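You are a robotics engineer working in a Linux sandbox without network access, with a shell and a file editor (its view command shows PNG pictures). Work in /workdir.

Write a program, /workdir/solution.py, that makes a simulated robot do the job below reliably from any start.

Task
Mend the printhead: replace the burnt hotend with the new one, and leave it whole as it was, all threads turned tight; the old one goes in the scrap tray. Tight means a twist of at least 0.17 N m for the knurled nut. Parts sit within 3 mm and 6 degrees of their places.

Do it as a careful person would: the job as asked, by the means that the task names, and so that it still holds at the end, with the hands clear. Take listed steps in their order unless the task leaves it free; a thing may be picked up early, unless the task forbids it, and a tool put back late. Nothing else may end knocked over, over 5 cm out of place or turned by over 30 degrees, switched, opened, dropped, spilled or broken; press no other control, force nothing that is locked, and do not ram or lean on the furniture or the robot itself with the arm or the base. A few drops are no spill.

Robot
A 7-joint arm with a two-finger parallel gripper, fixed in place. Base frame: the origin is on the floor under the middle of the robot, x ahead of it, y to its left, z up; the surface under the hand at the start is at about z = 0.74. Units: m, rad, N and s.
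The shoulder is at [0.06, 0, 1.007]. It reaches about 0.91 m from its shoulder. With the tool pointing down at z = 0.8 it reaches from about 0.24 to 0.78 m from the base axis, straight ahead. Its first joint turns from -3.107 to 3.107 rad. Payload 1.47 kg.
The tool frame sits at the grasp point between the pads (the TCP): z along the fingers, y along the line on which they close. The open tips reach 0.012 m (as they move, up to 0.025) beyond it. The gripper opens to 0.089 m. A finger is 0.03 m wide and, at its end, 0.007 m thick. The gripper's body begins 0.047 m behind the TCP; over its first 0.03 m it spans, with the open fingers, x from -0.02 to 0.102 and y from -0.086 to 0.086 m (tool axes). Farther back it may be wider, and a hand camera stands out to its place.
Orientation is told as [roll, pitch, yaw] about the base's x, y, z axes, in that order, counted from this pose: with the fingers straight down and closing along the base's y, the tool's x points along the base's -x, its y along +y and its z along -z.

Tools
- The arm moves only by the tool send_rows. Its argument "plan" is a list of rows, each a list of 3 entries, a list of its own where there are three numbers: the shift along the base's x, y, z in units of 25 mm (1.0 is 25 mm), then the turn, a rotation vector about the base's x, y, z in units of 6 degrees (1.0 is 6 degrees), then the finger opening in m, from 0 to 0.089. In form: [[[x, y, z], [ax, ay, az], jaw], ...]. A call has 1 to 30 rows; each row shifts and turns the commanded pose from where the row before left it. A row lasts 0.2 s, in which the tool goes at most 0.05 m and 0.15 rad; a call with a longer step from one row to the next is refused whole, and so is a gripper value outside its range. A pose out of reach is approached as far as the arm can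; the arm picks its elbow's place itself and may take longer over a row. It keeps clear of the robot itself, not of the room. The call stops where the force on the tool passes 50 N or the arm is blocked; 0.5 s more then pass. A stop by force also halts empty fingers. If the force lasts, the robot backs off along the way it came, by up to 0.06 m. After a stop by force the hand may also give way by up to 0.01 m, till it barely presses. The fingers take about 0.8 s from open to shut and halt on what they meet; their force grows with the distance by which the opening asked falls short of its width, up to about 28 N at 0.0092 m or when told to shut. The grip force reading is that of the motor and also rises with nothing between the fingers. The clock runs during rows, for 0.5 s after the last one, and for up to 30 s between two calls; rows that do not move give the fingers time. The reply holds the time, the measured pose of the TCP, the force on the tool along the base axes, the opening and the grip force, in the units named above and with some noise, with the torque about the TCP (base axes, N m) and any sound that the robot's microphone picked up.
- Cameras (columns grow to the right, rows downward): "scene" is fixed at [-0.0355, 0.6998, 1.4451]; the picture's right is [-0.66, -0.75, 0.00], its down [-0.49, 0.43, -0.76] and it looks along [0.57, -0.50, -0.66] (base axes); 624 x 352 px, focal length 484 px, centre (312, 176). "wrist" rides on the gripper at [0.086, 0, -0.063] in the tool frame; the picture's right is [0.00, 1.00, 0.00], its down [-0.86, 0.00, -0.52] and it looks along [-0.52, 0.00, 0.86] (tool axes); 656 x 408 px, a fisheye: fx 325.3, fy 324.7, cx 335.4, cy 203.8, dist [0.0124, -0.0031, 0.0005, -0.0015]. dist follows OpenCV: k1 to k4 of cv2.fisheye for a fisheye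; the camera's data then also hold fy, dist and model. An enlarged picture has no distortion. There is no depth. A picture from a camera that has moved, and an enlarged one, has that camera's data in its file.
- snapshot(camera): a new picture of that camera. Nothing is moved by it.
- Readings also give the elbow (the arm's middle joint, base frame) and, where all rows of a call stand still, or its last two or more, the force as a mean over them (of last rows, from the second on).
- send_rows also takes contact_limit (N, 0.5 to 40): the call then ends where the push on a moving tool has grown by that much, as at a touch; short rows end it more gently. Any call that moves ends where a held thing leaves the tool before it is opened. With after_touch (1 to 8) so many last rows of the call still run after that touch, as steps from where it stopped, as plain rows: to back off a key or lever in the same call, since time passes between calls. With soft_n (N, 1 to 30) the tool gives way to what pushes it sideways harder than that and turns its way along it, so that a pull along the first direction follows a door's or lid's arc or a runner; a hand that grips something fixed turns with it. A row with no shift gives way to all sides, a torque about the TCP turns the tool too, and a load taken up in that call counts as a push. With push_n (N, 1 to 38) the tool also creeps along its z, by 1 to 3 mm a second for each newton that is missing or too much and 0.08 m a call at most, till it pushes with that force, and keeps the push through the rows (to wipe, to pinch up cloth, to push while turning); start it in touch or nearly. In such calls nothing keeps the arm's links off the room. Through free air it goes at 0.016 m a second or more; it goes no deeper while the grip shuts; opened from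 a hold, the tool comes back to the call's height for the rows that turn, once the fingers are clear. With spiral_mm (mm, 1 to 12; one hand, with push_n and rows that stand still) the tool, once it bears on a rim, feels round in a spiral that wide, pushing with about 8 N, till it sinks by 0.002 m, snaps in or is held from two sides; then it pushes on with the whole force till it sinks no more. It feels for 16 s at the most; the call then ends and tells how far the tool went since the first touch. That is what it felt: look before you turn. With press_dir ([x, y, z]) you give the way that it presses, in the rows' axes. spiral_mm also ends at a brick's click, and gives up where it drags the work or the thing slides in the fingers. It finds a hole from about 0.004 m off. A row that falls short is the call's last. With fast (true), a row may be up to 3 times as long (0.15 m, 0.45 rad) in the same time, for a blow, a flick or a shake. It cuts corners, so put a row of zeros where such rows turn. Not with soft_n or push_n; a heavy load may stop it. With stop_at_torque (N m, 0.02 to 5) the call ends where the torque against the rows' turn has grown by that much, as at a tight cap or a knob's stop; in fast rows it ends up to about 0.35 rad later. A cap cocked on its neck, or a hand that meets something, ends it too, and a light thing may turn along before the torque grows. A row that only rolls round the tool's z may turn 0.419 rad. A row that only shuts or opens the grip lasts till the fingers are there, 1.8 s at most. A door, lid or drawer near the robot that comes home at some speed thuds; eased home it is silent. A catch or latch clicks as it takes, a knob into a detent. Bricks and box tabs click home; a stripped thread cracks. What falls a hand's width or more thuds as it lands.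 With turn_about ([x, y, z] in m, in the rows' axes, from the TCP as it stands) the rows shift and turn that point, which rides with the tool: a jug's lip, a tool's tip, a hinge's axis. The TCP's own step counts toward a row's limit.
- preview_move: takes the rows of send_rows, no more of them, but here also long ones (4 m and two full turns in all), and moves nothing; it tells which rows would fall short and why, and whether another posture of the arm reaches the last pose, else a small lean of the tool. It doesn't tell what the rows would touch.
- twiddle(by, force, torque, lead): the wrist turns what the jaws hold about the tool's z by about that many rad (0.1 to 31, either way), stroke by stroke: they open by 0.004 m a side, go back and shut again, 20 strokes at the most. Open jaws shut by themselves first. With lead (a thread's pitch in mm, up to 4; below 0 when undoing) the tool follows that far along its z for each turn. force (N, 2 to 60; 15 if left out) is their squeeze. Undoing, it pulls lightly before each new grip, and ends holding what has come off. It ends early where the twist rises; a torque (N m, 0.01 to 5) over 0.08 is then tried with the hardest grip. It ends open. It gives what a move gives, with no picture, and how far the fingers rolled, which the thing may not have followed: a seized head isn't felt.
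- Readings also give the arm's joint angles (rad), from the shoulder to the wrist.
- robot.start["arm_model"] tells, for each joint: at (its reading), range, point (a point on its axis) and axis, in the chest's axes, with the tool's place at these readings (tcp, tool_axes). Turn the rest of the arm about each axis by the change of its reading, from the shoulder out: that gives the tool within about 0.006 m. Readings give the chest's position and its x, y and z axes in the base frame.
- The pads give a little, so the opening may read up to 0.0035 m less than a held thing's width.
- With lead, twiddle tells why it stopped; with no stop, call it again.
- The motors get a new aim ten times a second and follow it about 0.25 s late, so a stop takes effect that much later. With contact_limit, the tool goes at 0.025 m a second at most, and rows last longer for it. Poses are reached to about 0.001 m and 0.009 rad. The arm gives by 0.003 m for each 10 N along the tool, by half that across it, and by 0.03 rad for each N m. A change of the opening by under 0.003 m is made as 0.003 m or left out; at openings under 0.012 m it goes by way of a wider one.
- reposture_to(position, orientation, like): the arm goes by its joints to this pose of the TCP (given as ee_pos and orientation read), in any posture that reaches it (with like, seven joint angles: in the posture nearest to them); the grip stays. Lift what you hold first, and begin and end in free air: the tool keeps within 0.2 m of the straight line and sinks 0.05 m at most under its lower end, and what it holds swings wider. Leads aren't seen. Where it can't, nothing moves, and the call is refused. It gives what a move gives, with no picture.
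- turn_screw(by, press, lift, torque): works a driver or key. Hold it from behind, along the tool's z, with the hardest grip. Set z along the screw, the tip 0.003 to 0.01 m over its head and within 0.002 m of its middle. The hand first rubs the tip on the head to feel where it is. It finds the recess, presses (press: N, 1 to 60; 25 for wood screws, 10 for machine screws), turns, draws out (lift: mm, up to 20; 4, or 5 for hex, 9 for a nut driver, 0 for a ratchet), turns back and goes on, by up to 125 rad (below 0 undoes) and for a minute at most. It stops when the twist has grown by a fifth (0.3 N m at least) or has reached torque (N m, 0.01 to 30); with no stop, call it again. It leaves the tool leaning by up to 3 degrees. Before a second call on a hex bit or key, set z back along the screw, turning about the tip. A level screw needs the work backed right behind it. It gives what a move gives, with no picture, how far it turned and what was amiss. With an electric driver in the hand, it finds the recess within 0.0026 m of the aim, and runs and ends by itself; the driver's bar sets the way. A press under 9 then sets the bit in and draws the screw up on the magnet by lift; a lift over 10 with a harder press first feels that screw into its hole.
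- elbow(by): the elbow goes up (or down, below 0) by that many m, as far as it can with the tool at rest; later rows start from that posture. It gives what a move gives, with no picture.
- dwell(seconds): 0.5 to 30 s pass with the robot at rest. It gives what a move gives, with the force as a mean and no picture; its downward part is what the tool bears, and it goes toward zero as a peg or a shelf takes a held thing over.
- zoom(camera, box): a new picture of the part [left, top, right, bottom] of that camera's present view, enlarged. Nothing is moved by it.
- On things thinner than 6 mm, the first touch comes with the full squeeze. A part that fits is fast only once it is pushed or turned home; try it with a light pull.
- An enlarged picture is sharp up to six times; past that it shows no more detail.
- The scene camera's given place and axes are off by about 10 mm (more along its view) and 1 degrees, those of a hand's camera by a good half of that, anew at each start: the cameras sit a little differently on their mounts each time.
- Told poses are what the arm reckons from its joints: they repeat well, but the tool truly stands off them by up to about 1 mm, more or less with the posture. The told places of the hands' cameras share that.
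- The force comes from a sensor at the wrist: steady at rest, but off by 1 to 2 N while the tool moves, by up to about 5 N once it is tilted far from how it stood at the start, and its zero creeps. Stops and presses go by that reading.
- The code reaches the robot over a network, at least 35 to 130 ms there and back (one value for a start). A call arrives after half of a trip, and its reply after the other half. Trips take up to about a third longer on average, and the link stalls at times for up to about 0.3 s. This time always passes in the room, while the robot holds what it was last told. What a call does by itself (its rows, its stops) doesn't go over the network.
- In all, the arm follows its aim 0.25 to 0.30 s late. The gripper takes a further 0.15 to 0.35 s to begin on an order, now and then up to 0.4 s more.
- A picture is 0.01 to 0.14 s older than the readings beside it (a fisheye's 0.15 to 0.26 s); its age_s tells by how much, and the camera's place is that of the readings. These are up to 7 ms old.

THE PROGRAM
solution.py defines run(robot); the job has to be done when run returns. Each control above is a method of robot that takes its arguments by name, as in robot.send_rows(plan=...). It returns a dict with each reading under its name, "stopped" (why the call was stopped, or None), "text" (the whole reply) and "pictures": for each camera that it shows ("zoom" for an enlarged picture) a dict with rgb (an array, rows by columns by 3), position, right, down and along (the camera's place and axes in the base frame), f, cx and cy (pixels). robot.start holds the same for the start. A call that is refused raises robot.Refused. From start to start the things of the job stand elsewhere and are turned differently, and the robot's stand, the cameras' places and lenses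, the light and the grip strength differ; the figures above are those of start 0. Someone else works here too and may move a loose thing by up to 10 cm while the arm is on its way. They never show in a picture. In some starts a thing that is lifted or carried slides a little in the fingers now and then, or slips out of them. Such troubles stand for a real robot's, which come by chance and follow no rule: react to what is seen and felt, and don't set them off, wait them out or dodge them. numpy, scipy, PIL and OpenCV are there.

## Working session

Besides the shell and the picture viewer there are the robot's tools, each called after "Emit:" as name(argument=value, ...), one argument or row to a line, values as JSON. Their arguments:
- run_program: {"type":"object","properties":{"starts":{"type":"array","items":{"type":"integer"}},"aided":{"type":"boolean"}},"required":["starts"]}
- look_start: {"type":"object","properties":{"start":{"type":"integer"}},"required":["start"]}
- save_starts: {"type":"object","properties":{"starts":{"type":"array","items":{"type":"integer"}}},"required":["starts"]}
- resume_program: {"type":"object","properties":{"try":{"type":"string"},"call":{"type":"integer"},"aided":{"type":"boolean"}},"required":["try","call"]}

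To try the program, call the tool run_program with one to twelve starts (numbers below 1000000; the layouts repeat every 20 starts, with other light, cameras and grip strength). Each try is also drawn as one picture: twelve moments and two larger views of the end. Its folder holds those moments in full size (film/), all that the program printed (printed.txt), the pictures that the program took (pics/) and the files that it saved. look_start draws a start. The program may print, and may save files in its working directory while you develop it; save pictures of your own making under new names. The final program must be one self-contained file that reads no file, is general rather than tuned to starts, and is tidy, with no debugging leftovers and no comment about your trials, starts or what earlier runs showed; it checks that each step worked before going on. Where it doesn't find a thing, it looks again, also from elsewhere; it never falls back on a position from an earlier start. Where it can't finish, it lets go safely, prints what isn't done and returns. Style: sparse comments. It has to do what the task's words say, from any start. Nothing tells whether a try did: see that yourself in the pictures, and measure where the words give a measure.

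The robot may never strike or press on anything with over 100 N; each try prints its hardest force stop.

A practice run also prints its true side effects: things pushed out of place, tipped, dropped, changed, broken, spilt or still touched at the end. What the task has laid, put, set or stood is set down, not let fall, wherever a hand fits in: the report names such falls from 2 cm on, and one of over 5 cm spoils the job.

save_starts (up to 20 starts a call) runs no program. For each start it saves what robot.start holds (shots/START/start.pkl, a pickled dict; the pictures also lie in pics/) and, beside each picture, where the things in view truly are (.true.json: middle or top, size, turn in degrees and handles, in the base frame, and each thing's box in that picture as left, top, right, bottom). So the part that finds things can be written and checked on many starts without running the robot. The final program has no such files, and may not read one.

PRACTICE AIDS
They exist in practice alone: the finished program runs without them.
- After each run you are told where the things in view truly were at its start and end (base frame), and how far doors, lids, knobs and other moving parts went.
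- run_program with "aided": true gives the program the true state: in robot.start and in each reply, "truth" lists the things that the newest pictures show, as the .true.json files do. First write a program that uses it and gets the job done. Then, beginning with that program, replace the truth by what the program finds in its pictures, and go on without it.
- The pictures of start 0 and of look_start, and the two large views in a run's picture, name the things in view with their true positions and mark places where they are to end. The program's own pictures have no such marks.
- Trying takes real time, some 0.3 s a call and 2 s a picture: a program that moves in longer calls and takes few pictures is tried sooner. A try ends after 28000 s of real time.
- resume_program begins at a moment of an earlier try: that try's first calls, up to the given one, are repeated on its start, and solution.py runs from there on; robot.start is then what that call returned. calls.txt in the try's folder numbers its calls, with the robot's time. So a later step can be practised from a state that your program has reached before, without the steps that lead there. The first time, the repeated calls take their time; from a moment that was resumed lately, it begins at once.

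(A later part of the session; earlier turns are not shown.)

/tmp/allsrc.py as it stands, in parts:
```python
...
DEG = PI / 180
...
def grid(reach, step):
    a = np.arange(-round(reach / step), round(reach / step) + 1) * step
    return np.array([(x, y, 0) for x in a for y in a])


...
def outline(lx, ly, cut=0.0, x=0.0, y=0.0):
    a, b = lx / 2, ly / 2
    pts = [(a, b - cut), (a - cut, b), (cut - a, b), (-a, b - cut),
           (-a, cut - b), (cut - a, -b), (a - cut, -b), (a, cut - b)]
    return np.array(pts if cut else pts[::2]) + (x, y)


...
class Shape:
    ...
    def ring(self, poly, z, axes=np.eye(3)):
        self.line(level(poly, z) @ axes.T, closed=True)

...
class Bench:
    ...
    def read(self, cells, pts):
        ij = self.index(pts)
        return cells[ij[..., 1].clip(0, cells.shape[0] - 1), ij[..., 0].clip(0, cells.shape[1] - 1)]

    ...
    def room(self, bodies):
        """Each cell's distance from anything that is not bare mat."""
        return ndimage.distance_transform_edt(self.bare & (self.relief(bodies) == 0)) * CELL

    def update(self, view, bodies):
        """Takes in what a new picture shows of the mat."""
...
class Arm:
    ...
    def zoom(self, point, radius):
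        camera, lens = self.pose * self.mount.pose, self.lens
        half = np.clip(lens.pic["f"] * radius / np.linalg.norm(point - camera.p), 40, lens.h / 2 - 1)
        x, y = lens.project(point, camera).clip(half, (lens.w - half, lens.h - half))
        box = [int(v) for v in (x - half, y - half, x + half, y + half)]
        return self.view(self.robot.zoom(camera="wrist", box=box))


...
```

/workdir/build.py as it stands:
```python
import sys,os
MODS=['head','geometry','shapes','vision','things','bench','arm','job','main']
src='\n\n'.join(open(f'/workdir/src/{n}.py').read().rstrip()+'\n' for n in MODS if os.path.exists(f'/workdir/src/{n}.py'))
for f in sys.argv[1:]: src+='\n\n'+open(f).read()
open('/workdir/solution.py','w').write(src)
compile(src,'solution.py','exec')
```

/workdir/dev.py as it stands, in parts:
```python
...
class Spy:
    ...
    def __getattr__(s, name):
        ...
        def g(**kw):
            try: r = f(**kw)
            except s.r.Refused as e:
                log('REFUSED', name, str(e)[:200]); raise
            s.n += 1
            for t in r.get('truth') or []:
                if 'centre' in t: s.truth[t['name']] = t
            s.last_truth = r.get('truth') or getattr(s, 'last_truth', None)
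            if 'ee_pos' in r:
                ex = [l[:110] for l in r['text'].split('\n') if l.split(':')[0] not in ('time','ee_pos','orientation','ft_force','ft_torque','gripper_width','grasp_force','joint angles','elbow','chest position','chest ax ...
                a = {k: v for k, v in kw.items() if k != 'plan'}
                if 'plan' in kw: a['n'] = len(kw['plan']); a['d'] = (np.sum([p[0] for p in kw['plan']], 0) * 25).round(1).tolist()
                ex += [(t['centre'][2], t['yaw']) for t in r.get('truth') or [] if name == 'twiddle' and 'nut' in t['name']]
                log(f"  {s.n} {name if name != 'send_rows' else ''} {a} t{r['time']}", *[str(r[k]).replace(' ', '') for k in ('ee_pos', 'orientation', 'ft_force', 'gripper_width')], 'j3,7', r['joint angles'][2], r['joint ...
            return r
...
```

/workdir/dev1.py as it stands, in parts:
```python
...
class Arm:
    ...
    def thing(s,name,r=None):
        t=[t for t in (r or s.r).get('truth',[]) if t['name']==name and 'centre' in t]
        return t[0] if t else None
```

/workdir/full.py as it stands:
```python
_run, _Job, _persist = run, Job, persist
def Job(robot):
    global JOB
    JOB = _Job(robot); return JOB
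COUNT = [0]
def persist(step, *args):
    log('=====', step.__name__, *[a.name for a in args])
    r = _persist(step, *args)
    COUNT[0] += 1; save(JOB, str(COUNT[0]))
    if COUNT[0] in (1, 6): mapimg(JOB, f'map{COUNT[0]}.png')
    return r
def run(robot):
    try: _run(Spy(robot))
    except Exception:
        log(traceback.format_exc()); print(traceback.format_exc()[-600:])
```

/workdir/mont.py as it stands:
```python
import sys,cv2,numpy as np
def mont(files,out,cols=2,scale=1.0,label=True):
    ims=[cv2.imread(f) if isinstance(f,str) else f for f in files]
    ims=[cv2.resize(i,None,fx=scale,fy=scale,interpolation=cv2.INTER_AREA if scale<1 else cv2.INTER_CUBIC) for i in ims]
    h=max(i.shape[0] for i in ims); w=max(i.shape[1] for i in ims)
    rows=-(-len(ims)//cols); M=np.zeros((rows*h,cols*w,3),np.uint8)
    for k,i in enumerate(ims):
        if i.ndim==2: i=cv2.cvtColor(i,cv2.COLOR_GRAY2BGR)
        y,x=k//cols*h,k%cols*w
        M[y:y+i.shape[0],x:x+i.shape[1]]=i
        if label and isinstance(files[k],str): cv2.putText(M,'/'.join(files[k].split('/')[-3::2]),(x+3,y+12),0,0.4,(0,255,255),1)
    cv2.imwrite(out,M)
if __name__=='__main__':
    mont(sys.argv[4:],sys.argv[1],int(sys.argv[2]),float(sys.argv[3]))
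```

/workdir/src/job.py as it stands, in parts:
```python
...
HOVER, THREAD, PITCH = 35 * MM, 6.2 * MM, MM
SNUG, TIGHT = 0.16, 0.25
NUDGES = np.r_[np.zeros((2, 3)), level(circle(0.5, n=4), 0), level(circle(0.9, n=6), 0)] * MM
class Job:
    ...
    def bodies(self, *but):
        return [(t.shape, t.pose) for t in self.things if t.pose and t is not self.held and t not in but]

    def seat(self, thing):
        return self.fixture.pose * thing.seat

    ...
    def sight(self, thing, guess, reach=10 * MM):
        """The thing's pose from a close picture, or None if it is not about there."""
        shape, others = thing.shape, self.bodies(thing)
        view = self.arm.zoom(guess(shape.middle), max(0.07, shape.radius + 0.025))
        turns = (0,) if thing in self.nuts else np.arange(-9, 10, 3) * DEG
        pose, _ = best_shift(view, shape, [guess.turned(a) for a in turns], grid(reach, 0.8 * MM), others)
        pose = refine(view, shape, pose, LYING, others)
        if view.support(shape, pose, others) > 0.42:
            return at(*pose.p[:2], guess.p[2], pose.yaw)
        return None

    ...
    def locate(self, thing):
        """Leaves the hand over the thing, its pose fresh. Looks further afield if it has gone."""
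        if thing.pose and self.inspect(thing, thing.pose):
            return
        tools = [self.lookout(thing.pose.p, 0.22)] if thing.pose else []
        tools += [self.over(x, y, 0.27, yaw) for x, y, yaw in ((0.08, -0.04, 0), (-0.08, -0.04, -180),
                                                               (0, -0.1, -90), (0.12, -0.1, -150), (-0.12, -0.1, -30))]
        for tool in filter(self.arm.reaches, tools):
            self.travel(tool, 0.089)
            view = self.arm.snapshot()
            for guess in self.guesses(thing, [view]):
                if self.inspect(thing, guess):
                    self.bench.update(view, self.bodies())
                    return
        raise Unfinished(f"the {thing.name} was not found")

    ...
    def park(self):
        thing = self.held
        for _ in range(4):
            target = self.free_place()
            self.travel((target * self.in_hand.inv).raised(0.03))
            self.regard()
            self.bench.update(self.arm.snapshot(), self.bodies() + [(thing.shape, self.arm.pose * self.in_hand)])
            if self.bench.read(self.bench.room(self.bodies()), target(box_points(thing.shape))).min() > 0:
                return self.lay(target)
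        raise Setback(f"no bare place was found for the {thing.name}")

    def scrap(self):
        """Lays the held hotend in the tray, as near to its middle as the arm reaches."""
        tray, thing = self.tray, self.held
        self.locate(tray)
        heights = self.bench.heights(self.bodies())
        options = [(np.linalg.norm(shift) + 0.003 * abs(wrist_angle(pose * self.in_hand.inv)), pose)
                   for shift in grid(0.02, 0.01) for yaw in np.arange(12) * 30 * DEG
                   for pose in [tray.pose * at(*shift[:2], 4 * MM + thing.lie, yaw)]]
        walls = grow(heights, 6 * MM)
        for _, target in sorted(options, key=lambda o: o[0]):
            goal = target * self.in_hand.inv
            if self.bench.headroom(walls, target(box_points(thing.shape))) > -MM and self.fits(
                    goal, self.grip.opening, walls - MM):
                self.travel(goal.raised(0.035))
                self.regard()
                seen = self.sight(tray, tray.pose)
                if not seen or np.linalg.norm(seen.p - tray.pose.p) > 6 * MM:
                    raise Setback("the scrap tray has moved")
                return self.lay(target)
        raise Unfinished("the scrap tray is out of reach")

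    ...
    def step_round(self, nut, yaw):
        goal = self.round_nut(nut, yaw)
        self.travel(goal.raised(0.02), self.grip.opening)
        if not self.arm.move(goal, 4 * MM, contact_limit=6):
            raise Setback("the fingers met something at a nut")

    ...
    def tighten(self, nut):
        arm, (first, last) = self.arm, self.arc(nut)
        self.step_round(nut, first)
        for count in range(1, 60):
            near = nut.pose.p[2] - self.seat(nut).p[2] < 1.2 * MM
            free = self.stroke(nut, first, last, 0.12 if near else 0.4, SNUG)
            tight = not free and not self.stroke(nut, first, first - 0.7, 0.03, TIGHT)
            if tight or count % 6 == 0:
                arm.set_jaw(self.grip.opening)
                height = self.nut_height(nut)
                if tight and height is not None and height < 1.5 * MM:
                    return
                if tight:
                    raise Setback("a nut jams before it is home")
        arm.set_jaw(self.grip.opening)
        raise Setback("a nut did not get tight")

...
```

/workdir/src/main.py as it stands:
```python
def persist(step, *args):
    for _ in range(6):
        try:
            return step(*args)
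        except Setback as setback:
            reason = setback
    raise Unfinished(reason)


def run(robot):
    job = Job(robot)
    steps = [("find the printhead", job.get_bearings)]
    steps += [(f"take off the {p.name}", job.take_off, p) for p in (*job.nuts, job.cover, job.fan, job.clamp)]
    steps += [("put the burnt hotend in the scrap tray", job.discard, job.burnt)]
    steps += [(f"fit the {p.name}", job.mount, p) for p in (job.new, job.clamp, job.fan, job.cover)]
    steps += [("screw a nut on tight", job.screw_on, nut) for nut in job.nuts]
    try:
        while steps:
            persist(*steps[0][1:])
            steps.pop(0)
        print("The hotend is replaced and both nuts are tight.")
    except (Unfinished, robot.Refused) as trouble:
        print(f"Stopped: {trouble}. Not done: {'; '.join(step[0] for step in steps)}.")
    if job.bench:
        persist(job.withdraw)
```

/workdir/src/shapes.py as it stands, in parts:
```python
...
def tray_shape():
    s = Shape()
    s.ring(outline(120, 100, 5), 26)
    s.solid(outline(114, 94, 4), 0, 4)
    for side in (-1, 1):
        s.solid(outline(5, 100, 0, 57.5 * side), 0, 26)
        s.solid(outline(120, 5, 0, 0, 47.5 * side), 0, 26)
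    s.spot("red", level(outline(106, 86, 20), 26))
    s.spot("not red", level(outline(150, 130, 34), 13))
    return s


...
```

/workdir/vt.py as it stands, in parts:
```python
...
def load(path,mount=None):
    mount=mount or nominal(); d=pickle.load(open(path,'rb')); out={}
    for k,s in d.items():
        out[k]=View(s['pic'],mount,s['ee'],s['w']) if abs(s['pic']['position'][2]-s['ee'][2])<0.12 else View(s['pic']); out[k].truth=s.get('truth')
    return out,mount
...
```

View /tmp/fit.png

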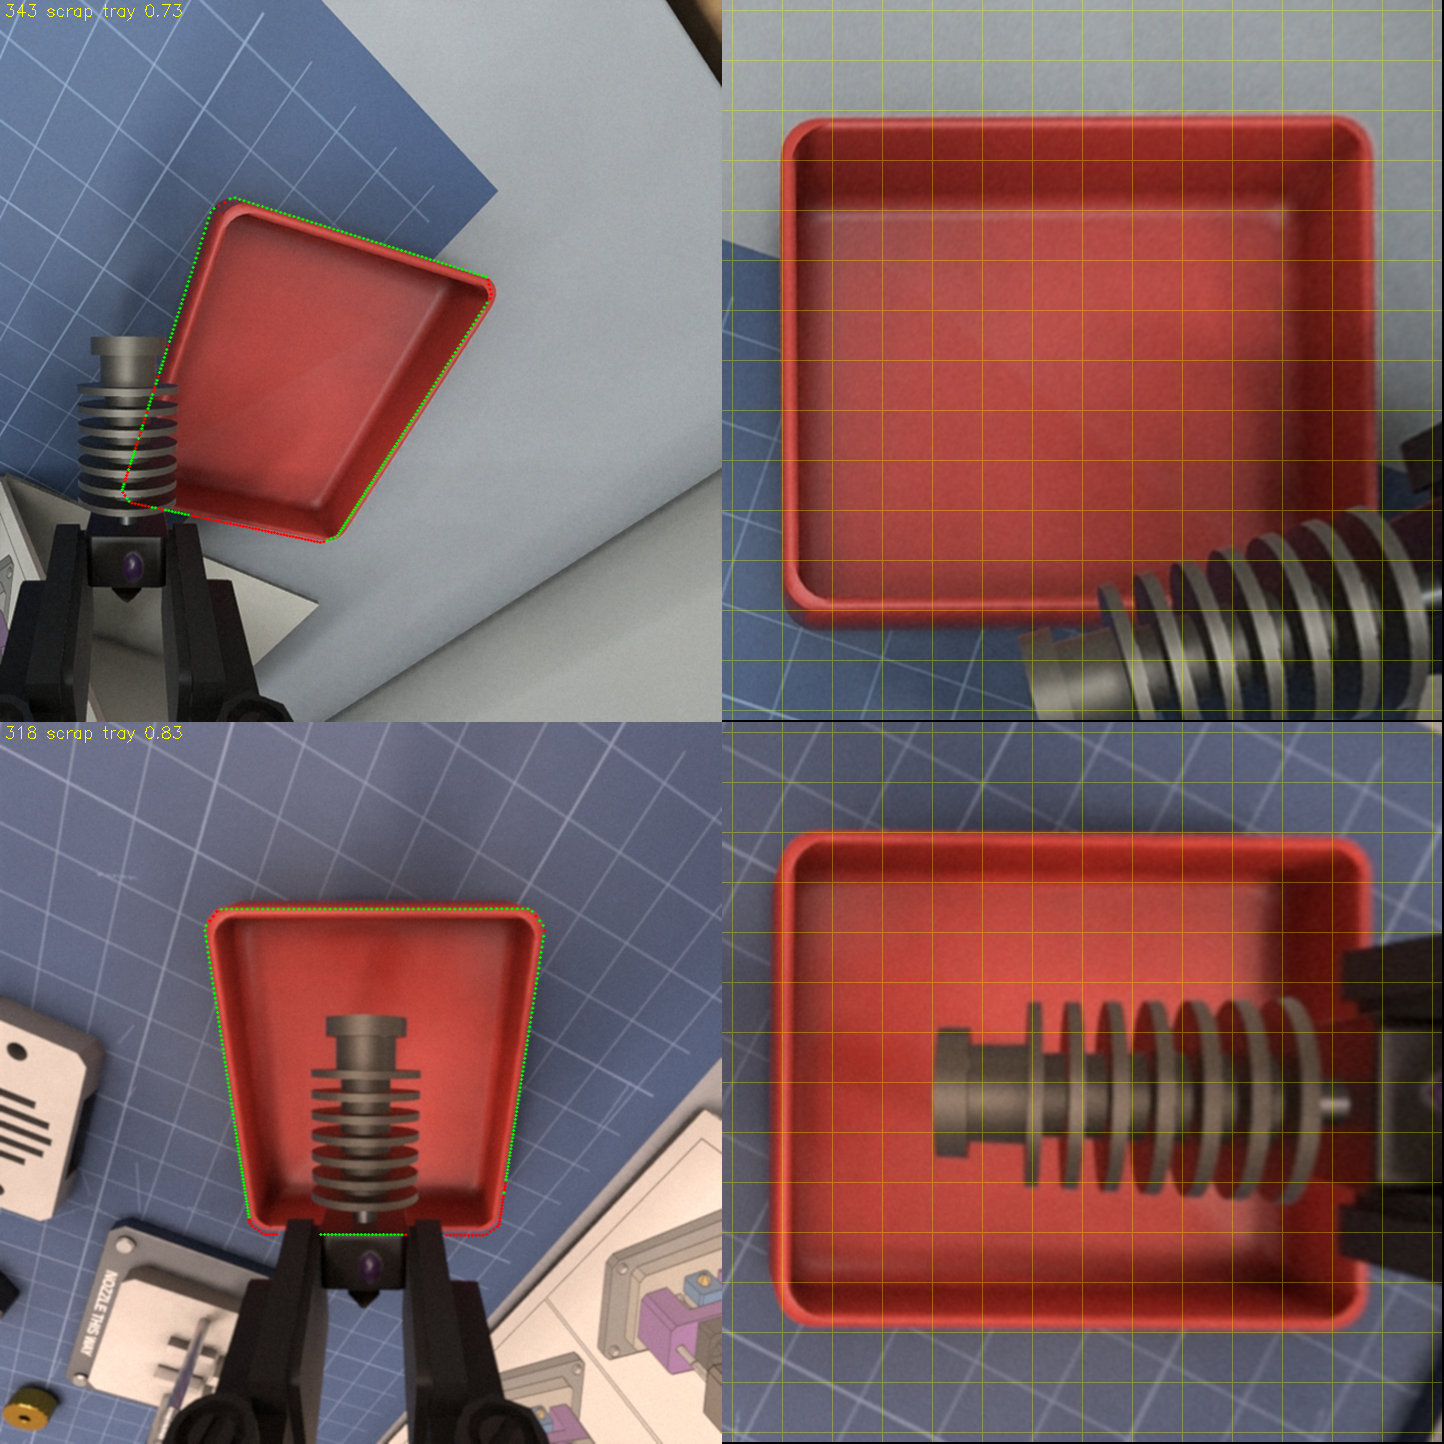

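```bash
cd /workdir && python3 - <<'EOF'
def edit(p,*pairs):
    s=open(p).read()
    for a,b in pairs:
        assert s.count(a)==1,(s.count(a),a)
        s=s.replace(a,b)
    open(p,'w').write(s)
edit('src/shapes.py',
("    s.ring(outline(120, 100, 5), 26)\n","    s.ring(outline(119, 99, 5), 25.5)\n    s.ring(outline(114, 94, 4), 25.5)\n"),
("outline(5, 100, 0, 57.5 * side), 0, 26)","outline(2.5, 99, 0, 58.25 * side), 0, 25.5)"),
("outline(120, 5, 0, 0, 47.5 * side), 0, 26)","outline(119, 2.5, 0, 0, 48.25 * side), 0, 25.5)"))
edit('src/job.py',
("for shift in grid(0.02, 0.01) for yaw in np.arange(12) * 30 * DEG","for shift in grid(0.025, 0.005) for yaw in np.arange(24) * 15 * DEG"),
('''    def seat(self, thing):''','''    def load(self):
        return [(self.held.shape, self.arm.pose * self.in_hand)] if self.held else []

    def seat(self, thing):'''),
("shape, others = thing.shape, self.bodies(thing)","shape, others = thing.shape, self.bodies(thing) + self.load()"),
("self.bodies() + [(thing.shape, self.arm.pose * self.in_hand)])","self.bodies() + self.load())"),
("self.bench.update(view, self.bodies())","self.bench.update(view, self.bodies() + self.load())"),
("SNUG, TIGHT = 0.16, 0.25","SNUG, TIGHT, LEAST_TIGHT = 0.16, 0.28, 0.21"),
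('''        self.step_round(nut, first)
''','''        self.step_round(nut, first)
        torque = TIGHT
'''),
('''first - 0.7, 0.03, TIGHT)
''','''first - 0.7, 0.03, torque)
            if near and not free:
                # A weak grip may slip below the torque asked for.
                torque = max(LEAST_TIGHT, torque - 0.02)
'''))
edit('dev.py',("'ft_force', 'gripper_width')],","'ft_force', 'gripper_width', 'grasp_force')], r['ft_torque'][2],"))
open('ed.py','w').write('''def edit(p,*pairs):
    p='/workdir/'+p; s=open(p).read()
    for a,b in pairs:
        assert s.count(a)==1,(s.count(a),a)
        s=s.replace(a,b)
    open(p,'w').write(s)
''')
EOF
python3 build.py dev.py full.py
```

```text
(no output)
```

Emit:
run_program(
  starts=[2,3,5,6,7,8,11,12,15,17,19,10],
  aided=true,
)

```text
start 2: the program ran to its end; ended at 1525 s after 1228 calls; force stops 0; side effects: none; picture: runs/020_start2/film.png
truly, at the start (base frame, m): new hotend middle [0.365, 0.189, 0.751], turned -139.0 degrees; purple clamp middle [0.465, 0.22, 0.774], turned -90.0 degrees; black fan middle [0.465, 0.22, 0.793], turned -90.0 degrees; grey fan cover middle [0.465, 0.22, 0.798], turned -90.0 degrees; knurled nut middle [0.465, 0.253, 0.813], turned -90.0 degrees; knurled nut middle [0.465, 0.187, 0.813], turned -90.0 degrees; burnt hotend middle [0.458, 0.22, 0.769], turned -90.0 degrees; scrap tray top [0.412, 0.419, 0.744], turned -115.0 degrees; scrap tray middle [0.412, 0.419, 0.753], turned -115.0 degrees
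truly, at the end (base frame, m): new hotend middle [0.458, 0.219, 0.769], turned -90.0 degrees; purple clamp middle [0.465, 0.22, 0.774], turned -90.0 degrees; black fan middle [0.465, 0.221, 0.793], turned -90.0 degrees; grey fan cover middle [0.465, 0.22, 0.798], turned -90.0 degrees; knurled nut middle [0.465, 0.253, 0.813], turned -139.0 degrees; knurled nut middle [0.465, 0.187, 0.813], turned -141.0 degrees; burnt hotend middle [0.415, 0.419, 0.755], turned -40.0 degrees; scrap tray top [0.412, 0.419, 0.744], turned -115.0 degrees; scrap tray middle [0.412, 0.419, 0.753], turned -115.0 degrees; leaflet middle [0.69, 0.23, 0.873], turned -87.0 degrees
!! 485 the fan did not go in
!! 590 the fan does not sit right
!! 696 the fan did not go in
!! 813 the fan did not go in
The hotend is replaced and both nuts are tight.

start 3: the program ran to its end; ended at 36 s after 19 calls; force stops 0; side effects: none; picture: runs/020_start3/film.png
truly, at the start (base frame, m): new hotend middle [0.13, 0.449, 0.751], turned -119.0 degrees; purple clamp middle [0.173, 0.555, 0.774], turned -45.0 degrees; grey fan cover middle [0.173, 0.555, 0.798], turned -45.0 degrees; knurled nut middle [0.15, 0.578, 0.813], turned -45.0 degrees; knurled nut middle [0.196, 0.532, 0.813], turned -45.0 degrees; burnt hotend middle [0.168, 0.55, 0.769], turned -45.0 degrees; scrap tray top [-0.003, 0.741, 0.744], turned -31.0 degrees; leaflet middle [0.368, 0.624, 0.873], turned -51.0 degrees
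truly, at the end (base frame, m): new hotend middle [0.13, 0.449, 0.751], turned -119.0 degrees; purple clamp middle [0.173, 0.555, 0.774], turned -45.0 degrees; black fan middle [0.173, 0.555, 0.793], turned -45.0 degrees; grey fan cover middle [0.173, 0.555, 0.798], turned -45.0 degrees; knurled nut middle [0.15, 0.578, 0.813], turned -45.0 degrees; knurled nut middle [0.196, 0.532, 0.813], turned -45.0 degrees; burnt hotend middle [0.168, 0.55, 0.769], turned -45.0 degrees; scrap tray top [-0.003, 0.741, 0.744], turned -31.0 degrees; leaflet middle [0.368, 0.624, 0.873], turned -51.0 degrees; scrap tray middle [-0.003, 0.741, 0.753], turned -31.0 degrees
!! 17 the printhead could not be made out from close by
Stopped: the printhead could not be made out from close by. Not done: find the printhead; take off the nut; take off the nut; take off the fan cover; take off the fan; take off the clamp; put the burnt hotend in the scrap tray; fit the new hotend; fit the clamp; fit the fan; fit the fan cover; screw a nut on tight; screw a nut on tight.

start 5: the program ran to its end; ended at 592 s after 447 calls; force stops 0; side effects: none; picture: runs/020_start5/film.png
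truly, at the start (base frame, m): new hotend middle [0.044, 0.571, 0.751], turned -159.0 degrees; purple clamp middle [0.244, 0.484, 0.774], turned -45.0 degrees; black fan middle [0.244, 0.484, 0.793], turned -45.0 degrees; grey fan cover middle [0.244, 0.484, 0.798], turned -45.0 degrees; knurled nut middle [0.221, 0.508, 0.813], turned -45.0 degrees; knurled nut middle [0.267, 0.461, 0.813], turned -45.0 degrees; burnt hotend middle [0.239, 0.479, 0.769], turned -45.0 degrees; scrap tray top [0.099, 0.691, 0.744], turned -41.0 degrees; scrap tray middle [0.099, 0.691, 0.753], turned -41.0 degrees; leaflet middle [0.402, 0.639, 0.873], turned -46.0 degrees
truly, at the end (base frame, m): new hotend middle [0.239, 0.479, 0.769], turned -45.0 degrees; purple clamp middle [0.078, 0.46, 0.756], turned -107.0 degrees; black fan middle [0.345, 0.343, 0.747], turned -45.0 degrees; grey fan cover middle [0.244, 0.344, 0.748], turned -45.0 degrees; knurled nut middle [0.353, 0.451, 0.747], turned -75.0 degrees; knurled nut middle [0.171, 0.552, 0.747], turned -74.0 degrees; burnt hotend middle [0.099, 0.692, 0.755], turned 34.0 degrees; scrap tray top [0.099, 0.691, 0.744], turned -41.0 degrees; leaflet middle [0.402, 0.639, 0.873], turned -46.0 degrees; scrap tray middle [0.099, 0.691, 0.753], turned -41.0 degrees
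!! 349 the new hotend cannot be put in as it is held
!! 398 the clamp slipped out of the fingers
!! 400 the fingers have no room at the clamp
!! 418 the clamp was not gripped well
!! 426 the clamp was not gripped well
!! 436 the clamp was not gripped well
!! 445 the clamp was not gripped well
!! 445 the clamp was not gripped well
Stopped: the clamp was not gripped well. Not done: fit the clamp; fit the fan; fit the fan cover; screw a nut on tight; screw a nut on tight.

start 6: the program ran to its end; ended at 1046 s after 752 calls; force stops 0; side effects: none; picture: runs/020_start6/film.png
truly, at the start (base frame, m): new hotend middle [0.258, -0.226, 0.751], turned 62.0 degrees; purple clamp middle [0.414, -0.244, 0.774], turned -135.0 degrees; black fan middle [0.414, -0.244, 0.793], turned -135.0 degrees; grey fan cover middle [0.414, -0.244, 0.798], turned -135.0 degrees; knurled nut middle [0.437, -0.221, 0.813], turned -135.0 degrees; knurled nut middle [0.39, -0.267, 0.813], turned -135.0 degrees; burnt hotend middle [0.408, -0.239, 0.769], turned -135.0 degrees; scrap tray top [0.548, -0.045, 0.744], turned -135.0 degrees; leaflet middle [0.489, -0.45, 0.873], turned -142.0 degrees; scrap tray middle [0.548, -0.045, 0.753], turned -135.0 degrees
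truly, at the end (base frame, m): new hotend middle [0.409, -0.239, 0.769], turned -135.0 degrees; purple clamp middle [0.414, -0.244, 0.774], turned -136.0 degrees; black fan middle [0.413, -0.244, 0.793], turned -136.0 degrees; grey fan cover middle [0.414, -0.244, 0.798], turned -135.0 degrees; knurled nut middle [0.437, -0.221, 0.813], turned -173.0 degrees; knurled nut middle [0.39, -0.267, 0.813], turned -176.0 degrees; burnt hotend middle [0.546, -0.042, 0.755], turned -60.0 degrees; scrap tray top [0.548, -0.045, 0.744], turned -135.0 degrees; leaflet middle [0.489, -0.45, 0.873], turned -142.0 degrees; scrap tray middle [0.548, -0.045, 0.753], turned -135.0 degrees
!! 325 the new hotend cannot be put in as it is held
The hotend is replaced and both nuts are tight.

start 7: the program ran to its end; ended at 465 s after 345 calls; force stops 0; side effects: none; picture: runs/020_start7/film.png
truly, at the start (base frame, m): new hotend middle [0.536, 0.034, 0.751], turned 45.0 degrees; purple clamp middle [0.465, 0.17, 0.774], turned -90.0 degrees; black fan middle [0.465, 0.17, 0.793], turned -90.0 degrees; grey fan cover middle [0.465, 0.17, 0.798], turned -90.0 degrees; knurled nut middle [0.465, 0.203, 0.813], turned -90.0 degrees; knurled nut middle [0.465, 0.137, 0.813], turned -90.0 degrees; burnt hotend middle [0.458, 0.17, 0.769], turned -90.0 degrees; scrap tray top [0.386, 0.324, 0.744], turned -113.0 degrees; scrap tray middle [0.386, 0.324, 0.753], turned -113.0 degrees; leaflet middle [0.684, 0.202, 0.873], turned -92.0 degrees
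truly, at the end (base frame, m): new hotend middle [0.536, 0.034, 0.751], turned 45.0 degrees; purple clamp middle [0.35, 0.167, 0.756], turned 0.0 degrees; black fan middle [0.518, 0.326, 0.747], turned -90.0 degrees; grey fan cover middle [0.429, -0.009, 0.748], turned -91.0 degrees; knurled nut middle [0.412, 0.07, 0.747], turned -128.0 degrees; knurled nut middle [0.493, 0.27, 0.747], turned -119.0 degrees; burnt hotend middle [0.459, 0.17, 0.769], turned -90.0 degrees; scrap tray top [0.386, 0.324, 0.744], turned -113.0 degrees; scrap tray middle [0.386, 0.324, 0.753], turned -113.0 degrees; leaflet middle [0.684, 0.202, 0.873], turned -92.0 degrees
!! 294 the clamp slipped out of the fingers
!! 323 the burnt hotend slipped out of the fingers
!! 327 the fingers have no room at the burnt hotend
!! 331 the fingers have no room at the burnt hotend
!! 335 the fingers have no room at the burnt hotend
!! 339 the fingers have no room at the burnt hotend
!! 343 the fingers have no room at the burnt hotend
!! 343 the fingers have no room at the burnt hotend
Stopped: the fingers have no room at the burnt hotend. Not done: put the burnt hotend in the scrap tray; fit the new hotend; fit the clamp; fit the fan; fit the fan cover; screw a nut on tight; screw a nut on tight.

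start 8: the program ran to its end; ended at 483 s after 328 calls; force stops 0; side effects: none; picture: runs/020_start8/film.png
truly, at the start (base frame, m): new hotend middle [0.464, 0.051, 0.751], turned 70.0 degrees; purple clamp middle [0.465, 0.27, 0.774], turned -90.0 degrees; black fan middle [0.465, 0.27, 0.793], turned -90.0 degrees; grey fan cover middle [0.465, 0.27, 0.798], turned -90.0 degrees; knurled nut middle [0.465, 0.303, 0.813], turned -90.0 degrees; knurled nut middle [0.465, 0.237, 0.813], turned -90.0 degrees; burnt hotend middle [0.458, 0.27, 0.769], turned -90.0 degrees; scrap tray top [0.457, 0.416, 0.744], turned -55.0 degrees; scrap tray middle [0.457, 0.416, 0.753], turned -55.0 degrees
truly, at the end (base frame, m): new hotend middle [0.464, 0.051, 0.751], turned 70.0 degrees; purple clamp middle [0.357, 0.507, 0.756], turned -90.0 degrees; black fan middle [0.364, 0.265, 0.747], turned 0.0 degrees; grey fan cover middle [0.365, 0.09, 0.748], turned -90.0 degrees; knurled nut middle [0.349, 0.355, 0.747], turned -134.0 degrees; knurled nut middle [0.412, 0.17, 0.747], turned -127.0 degrees; burnt hotend middle [0.453, 0.416, 0.755], turned 20.0 degrees; scrap tray top [0.457, 0.416, 0.744], turned -55.0 degrees; scrap tray middle [0.457, 0.416, 0.753], turned -55.0 degrees; leaflet middle [0.682, 0.301, 0.873], turned -92.0 degrees
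!! 317 the fingers have no room at the new hotend
!! 319 the fingers have no room at the new hotend
!! 321 the fingers have no room at the new hotend
!! 323 the fingers have no room at the new hotend
!! 325 the fingers have no room at the new hotend
!! 327 the fingers have no room at the new hotend
!! 327 the fingers have no room at the new hotend
Stopped: the fingers have no room at the new hotend. Not done: fit the new hotend; fit the clamp; fit the fan; fit the fan cover; screw a nut on tight; screw a nut on tight.

start 11: the program ran to its end; ended at 1025 s after 728 calls; force stops 0; side effects: none; picture: runs/020_start11/film.png
truly, at the start (base frame, m): new hotend middle [0.195, 0.355, 0.751], turned 51.0 degrees; purple clamp middle [0.208, 0.52, 0.774], turned -45.0 degrees; black fan middle [0.208, 0.52, 0.793], turned -45.0 degrees; grey fan cover middle [0.208, 0.52, 0.798], turned -45.0 degrees; knurled nut middle [0.185, 0.543, 0.813], turned -45.0 degrees; knurled nut middle [0.232, 0.496, 0.813], turned -45.0 degrees; burnt hotend middle [0.203, 0.514, 0.769], turned -45.0 degrees; scrap tray top [0.135, 0.762, 0.744], turned -26.0 degrees; leaflet middle [0.381, 0.574, 0.873], turned -39.0 degrees
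truly, at the end (base frame, m): new hotend middle [0.204, 0.515, 0.769], turned -45.0 degrees; purple clamp middle [0.209, 0.52, 0.774], turned -45.0 degrees; black fan middle [0.208, 0.52, 0.793], turned -45.0 degrees; grey fan cover middle [0.209, 0.521, 0.798], turned -45.0 degrees; knurled nut middle [0.185, 0.543, 0.813], turned -19.0 degrees; knurled nut middle [0.232, 0.496, 0.813], turned -140.0 degrees; burnt hotend middle [0.141, 0.765, 0.755], turned -26.0 degrees; scrap tray top [0.135, 0.762, 0.744], turned -26.0 degrees; leaflet middle [0.381, 0.574, 0.873], turned -39.0 degrees; scrap tray middle [0.135, 0.762, 0.753], turned -26.0 degrees
The hotend is replaced and both nuts are tight.

start 12: the program ran to its end; ended at 961 s after 689 calls; force stops 0; side effects: none; picture: runs/020_start12/film.png
truly, at the start (base frame, m): new hotend middle [0.42, -0.341, 0.751], turned -25.0 degrees; purple clamp middle [0.414, -0.244, 0.774], turned -135.0 degrees; black fan middle [0.414, -0.244, 0.793], turned -135.0 degrees; grey fan cover middle [0.414, -0.244, 0.798], turned -135.0 degrees; knurled nut middle [0.437, -0.221, 0.813], turned -135.0 degrees; knurled nut middle [0.39, -0.267, 0.813], turned -135.0 degrees; burnt hotend middle [0.408, -0.239, 0.769], turned -135.0 degrees; scrap tray top [0.498, -0.034, 0.744], turned -158.0 degrees; scrap tray middle [0.498, -0.034, 0.753], turned -158.0 degrees
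truly, at the end (base frame, m): new hotend middle [0.409, -0.24, 0.769], turned -135.0 degrees; purple clamp middle [0.414, -0.244, 0.774], turned -135.0 degrees; black fan middle [0.414, -0.243, 0.793], turned -135.0 degrees; grey fan cover middle [0.414, -0.244, 0.798], turned -135.0 degrees; knurled nut middle [0.437, -0.221, 0.813], turned 178.0 degrees; knurled nut middle [0.39, -0.267, 0.813], turned -178.0 degrees; burnt hotend middle [0.5, -0.038, 0.755], turned -83.0 degrees; scrap tray top [0.498, -0.034, 0.744], turned -158.0 degrees; scrap tray middle [0.498, -0.034, 0.753], turned -158.0 degrees; leaflet middle [0.536, -0.438, 0.873], turned -135.0 degrees
The hotend is replaced and both nuts are tight.

start 15: the program ran to its end; ended at 35 s after 18 calls; force stops 0; side effects: none; picture: runs/020_start15/film.png
truly, at the start (base frame, m): new hotend middle [0.556, -0.091, 0.751], turned -39.0 degrees; purple clamp middle [0.465, 0.17, 0.774], turned -90.0 degrees; black fan middle [0.465, 0.17, 0.793], turned -90.0 degrees; grey fan cover middle [0.465, 0.17, 0.798], turned -90.0 degrees; knurled nut middle [0.465, 0.203, 0.813], turned -90.0 degrees; knurled nut middle [0.465, 0.137, 0.813], turned -90.0 degrees; burnt hotend middle [0.457, 0.17, 0.769], turned -90.0 degrees; scrap tray top [0.388, 0.381, 0.744], turned -82.0 degrees; leaflet middle [0.672, 0.184, 0.873], turned -89.0 degrees; scrap tray middle [0.388, 0.381, 0.753], turned -82.0 degrees
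truly, at the end (base frame, m): new hotend middle [0.556, -0.091, 0.751], turned -39.0 degrees; purple clamp middle [0.465, 0.17, 0.774], turned -90.0 degrees; black fan middle [0.465, 0.17, 0.793], turned -90.0 degrees; grey fan cover middle [0.465, 0.17, 0.798], turned -90.0 degrees; knurled nut middle [0.465, 0.203, 0.813], turned -90.0 degrees; knurled nut middle [0.465, 0.137, 0.813], turned -90.0 degrees; burnt hotend middle [0.457, 0.17, 0.769], turned -90.0 degrees; scrap tray top [0.388, 0.381, 0.744], turned -82.0 degrees; leaflet middle [0.672, 0.184, 0.873], turned -89.0 degrees; scrap tray middle [0.388, 0.381, 0.753], turned -82.0 degrees
!! 16 the printhead could not be made out from close by
Stopped: the printhead could not be made out from close by. Not done: find the printhead; take off the nut; take off the nut; take off the fan cover; take off the fan; take off the clamp; put the burnt hotend in the scrap tray; fit the new hotend; fit the clamp; fit the fan; fit the fan cover; screw a nut on tight; screw a nut on tight.

start 17: the program ran to its end; ended at 997 s after 732 calls; force stops 0; side effects: none; picture: runs/020_start17/film.png
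truly, at the start (base frame, m): new hotend middle [0.397, 0.086, 0.751], turned -123.0 degrees; purple clamp middle [0.515, 0.12, 0.774], turned -90.0 degrees; black fan middle [0.515, 0.12, 0.793], turned -90.0 degrees; grey fan cover middle [0.515, 0.12, 0.798], turned -90.0 degrees; knurled nut middle [0.515, 0.153, 0.813], turned -90.0 degrees; knurled nut middle [0.515, 0.087, 0.813], turned -90.0 degrees; burnt hotend middle [0.508, 0.12, 0.769], turned -90.0 degrees; scrap tray top [0.582, 0.378, 0.744], turned -103.0 degrees; scrap tray middle [0.582, 0.378, 0.753], turned -103.0 degrees
truly, at the end (base frame, m): new hotend middle [0.508, 0.119, 0.769], turned -90.0 degrees; purple clamp middle [0.516, 0.12, 0.774], turned -90.0 degrees; black fan middle [0.515, 0.12, 0.793], turned -90.0 degrees; grey fan cover middle [0.515, 0.12, 0.798], turned -90.0 degrees; knurled nut middle [0.515, 0.153, 0.813], turned -130.0 degrees; knurled nut middle [0.515, 0.087, 0.813], turned -131.0 degrees; burnt hotend middle [0.585, 0.377, 0.755], turned -28.0 degrees; scrap tray top [0.582, 0.378, 0.744], turned -103.0 degrees; leaflet middle [0.701, 0.0, 0.873], turned -78.0 degrees; scrap tray middle [0.582, 0.378, 0.753], turned -103.0 degrees
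The hotend is replaced and both nuts are tight.

start 19: the program ran to its end; ended at 35 s after 18 calls; force stops 0; side effects: none; picture: runs/020_start19/film.png
truly, at the start (base frame, m): new hotend middle [0.723, -0.216, 0.751], turned 95.0 degrees; purple clamp middle [0.665, 0.02, 0.774], turned -90.0 degrees; black fan middle [0.665, 0.02, 0.793], turned -90.0 degrees; grey fan cover middle [0.665, 0.02, 0.798], turned -90.0 degrees; knurled nut middle [0.665, 0.053, 0.813], turned -90.0 degrees; knurled nut middle [0.665, -0.013, 0.813], turned -90.0 degrees; burnt hotend middle [0.658, 0.02, 0.769], turned -90.0 degrees; scrap tray top [0.702, 0.256, 0.744], turned -74.0 degrees; scrap tray middle [0.702, 0.256, 0.753], turned -74.0 degrees; orange filament spool middle [0.595, 0.55, 0.816], turned -85.0 degrees
truly, at the end (base frame, m): new hotend middle [0.723, -0.216, 0.751], turned 95.0 degrees; purple clamp middle [0.665, 0.02, 0.774], turned -90.0 degrees; black fan middle [0.665, 0.02, 0.793], turned -90.0 degrees; grey fan cover middle [0.665, 0.02, 0.798], turned -90.0 degrees; knurled nut middle [0.665, 0.053, 0.813], turned -59.0 degrees; knurled nut middle [0.665, -0.013, 0.813], turned -90.0 degrees; burnt hotend middle [0.658, 0.02, 0.769], turned -90.0 degrees; scrap tray top [0.702, 0.256, 0.744], turned -74.0 degrees; leaflet middle [0.882, 0.016, 0.873], turned -89.0 degrees; scrap tray middle [0.702, 0.256, 0.753], turned -74.0 degrees
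!! 16 the printhead could not be made out from close by
Stopped: the printhead could not be made out from close by. Not done: find the printhead; take off the nut; take off the nut; take off the fan cover; take off the fan; take off the clamp; put the burnt hotend in the scrap tray; fit the new hotend; fit the clamp; fit the fan; fit the fan cover; screw a nut on tight; screw a nut on tight.

start 10: the program ran to its end; ended at 37 s after 18 calls; force stops 0; side effects: none; picture: runs/020_start10/film.png
truly, at the start (base frame, m): new hotend middle [0.347, 0.421, 0.751], turned -160.0 degrees; purple clamp middle [0.244, 0.484, 0.774], turned -45.0 degrees; black fan middle [0.244, 0.484, 0.793], turned -45.0 degrees; grey fan cover middle [0.244, 0.484, 0.798], turned -45.0 degrees; knurled nut middle [0.221, 0.508, 0.813], turned -45.0 degrees; knurled nut middle [0.267, 0.461, 0.813], turned -45.0 degrees; burnt hotend middle [0.239, 0.479, 0.769], turned -45.0 degrees; scrap tray top [0.104, 0.541, 0.744], turned -13.0 degrees; leaflet middle [0.466, 0.558, 0.873], turned -52.0 degrees
truly, at the end (base frame, m): new hotend middle [0.347, 0.421, 0.751], turned -160.0 degrees; purple clamp middle [0.244, 0.484, 0.774], turned -45.0 degrees; black fan middle [0.244, 0.484, 0.793], turned -45.0 degrees; grey fan cover middle [0.244, 0.484, 0.798], turned -45.0 degrees; knurled nut middle [0.221, 0.508, 0.813], turned -44.0 degrees; knurled nut middle [0.267, 0.461, 0.813], turned -45.0 degrees; burnt hotend middle [0.239, 0.479, 0.769], turned -45.0 degrees; scrap tray top [0.104, 0.541, 0.744], turned -13.0 degrees; scrap tray middle [0.104, 0.541, 0.753], turned -13.0 degrees; leaflet middle [0.466, 0.558, 0.873], turned -52.0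 degrees
!! 16 the printhead could not be made out from close by
Stopped: the printhead could not be made out from close by. Not done: find the printhead; take off the nut; take off the nut; take off the fan cover; take off the fan; take off the clamp; put the burnt hotend in the scrap tray; fit the new hotend; fit the clamp; fit the fan; fit the fan cover; screw a nut on tight; screw a nut on tight.
```

```bash
cd /workdir
for s in 3 15 19 10 17; do echo $s; grep "head support" runs/020_start$s/log.txt | cut -c1-90; done; python3 - <<'EOF'
import sys; sys.path.insert(0,'/workdir')
from mont import mont
import glob
fs=[]
for s in (3,15,19): fs+=sorted(glob.glob(f'/workdir/runs/020_start{s}/pics/*zoom.png'))[:4]
mont(fs,'/tmp/fit.png',4,0.5)
EOF
```

```text
3
    fit#17 head support 0.49 colour 0.48 [173.8, 556.2, 740.0] yaw -43.9 tilt 0.0 fx [11.7
    fit#17 head support 0.51 colour 0.74 [173.8, 556.2, 740.0] yaw -43.9 tilt 0.0 fx [11.7
    fit#17 head support 0.43 colour 0.76 [173.8, 556.2, 740.0] yaw -43.9 tilt 0.0 fx [11.7
    fit#17 head support 0.38 colour 0.42 [173.8, 556.2, 740.0] yaw -43.9 tilt 0.0 fx [11.7
    fit#17 head support 0.46 colour 0.48 [174.0, 555.9, 740.0] yaw 135.1 tilt 0.0 fx [12.1
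    fit#17 head support 0.36 colour 0.74 [174.0, 555.9, 740.0] yaw 135.1 tilt 0.0 fx [12.1
    fit#17 head support 0.39 colour 0.76 [174.0, 555.9, 740.0] yaw 135.1 tilt 0.0 fx [12.1
    fit#17 head support 0.33 colour 0.42 [174.0, 555.9, 740.0] yaw 135.1 tilt 0.0 fx [12.1
15
    fit#16 head support 0.61 colour 0.49 [465.2, 170.6, 740.0] yaw -91.3 tilt 0.0 fx [0.4,
    fit#16 head support 0.44 colour 0.72 [465.2, 170.6, 740.0] yaw -91.3 tilt 0.0 fx [0.4,
    fit#16 head support 0.69 colour 0.54 [465.2, 170.6, 740.0] yaw -91.3 tilt 0.0 fx [0.4,
    fit#16 head support 0.37 colour 0.49 [465.2, 170.6, 740.0] yaw -91.3 tilt 0.0 fx [0.4,
    fit#16 head support 0.36 colour 0.48 [466.5, 169.4, 740.0] yaw 90.9 tilt 0.0 fx [1.6, 
    fit#16 head support 0.29 colour 0.69 [466.5, 169.4, 740.0] yaw 90.9 tilt 0.0 fx [1.6, 
    fit#16 head support 0.44 colour 0.52 [466.5, 169.4, 740.0] yaw 90.9 tilt 0.0 fx [1.6, 
    fit#16 head support 0.60 colour 0.54 [466.5, 169.4, 740.0] yaw 90.9 tilt 0.0 fx [1.6, 
19
    fit#16 head support 0.49 colour 0.45 [664.1, 18.8, 740.0] yaw -91.3 tilt 0.0 fx [-3.8,
    fit#16 head support 0.40 colour 0.66 [664.1, 18.8, 740.0] yaw -91.3 tilt 0.0 fx [-3.8,
    fit#16 head support 0.42 colour 0.63 [664.1, 18.8, 740.0] yaw -91.3 tilt 0.0 fx [-3.8,
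    fit#16 head support 0.57 colour 0.41 [664.1, 18.8, 740.0] yaw -91.3 tilt 0.0 fx [-3.8,
    fit#16 head support 0.45 colour 0.49 [665.1, 17.6, 740.0] yaw 90.0 tilt 0.0 fx [-2.6, 
    fit#16 head support 0.40 colour 0.77 [665.1, 17.6, 740.0] yaw 90.0 tilt 0.0 fx [-2.6, 
    fit#16 head support 0.42 colour 0.57 [665.1, 17.6, 740.0] yaw 90.0 tilt 0.0 fx [-2.6, 
    fit#16 head support 0.40 colour 0.41 [665.1, 17.6, 740.0] yaw 90.0 tilt 0.0 fx [-2.6, 
10
    fit#16 head support 0.53 colour 0.42 [245.1, 484.9, 740.0] yaw -45.0 tilt 0.0 fx [-4.1
    fit#16 head support 0.48 colour 0.67 [245.1, 484.9, 740.0] yaw -45.0 tilt 0.0 fx [-4.1
    fit#16 head support 0.35 colour 0.48 [245.1, 484.9, 740.0] yaw -45.0 tilt 0.0 fx [-4.1
    fit#16 head support 0.56 colour 0.45 [245.1, 484.9, 740.0] yaw -45.0 tilt 0.0 fx [-4.1
    fit#16 head support 0.51 colour 0.49 [243.4, 483.2, 740.0] yaw 136.1 tilt 0.0 fx [-4.1
    fit#16 head support 0.24 colour 0.77 [243.4, 483.2, 740.0] yaw 136.1 tilt 0.0 fx [-4.1
    fit#16 head support 0.34 colour 0.49 [243.4, 483.2, 740.0] yaw 136.1 tilt 0.0 fx [-4.1
    fit#16 head support 0.57 colour 0.49 [243.4, 483.2, 740.0] yaw 136.1 tilt 0.0 fx [-4.1
17
    fit#16 head support 0.93 colour 0.49 [515.1, 119.6, 740.0] yaw -90.3 tilt 0.0 fx [-2.6
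    fit#16 head support 0.92 colour 0.82 [515.1, 119.6, 740.0] yaw -90.3 tilt 0.0 fx [-2.6
    fit#16 head support 0.90 colour 0.63 [515.1, 119.6, 740.0] yaw -90.3 tilt 0.0 fx [-2.6
    fit#16 head support 0.82 colour 0.46 [515.1, 119.6, 740.0] yaw -90.3 tilt 0.0 fx [-2.6
    fit#16 head support 0.71 colour 0.29 [515.1, 119.6, 740.0] yaw 89.6 tilt 0.0 fx [-2.6,
    fit#16 head support 0.80 colour 0.54 [515.1, 119.6, 740.0] yaw 89.6 tilt 0.0 fx [-2.6,
    fit#16 head support 0.73 colour 0.48 [515.1, 119.6, 740.0] yaw 89.6 tilt 0.0 fx [-2.6,
    fit#16 head support 0.63 colour 0.34 [515.1, 119.6, 740.0] yaw 89.6 tilt 0.0 fx [-2.6,
```

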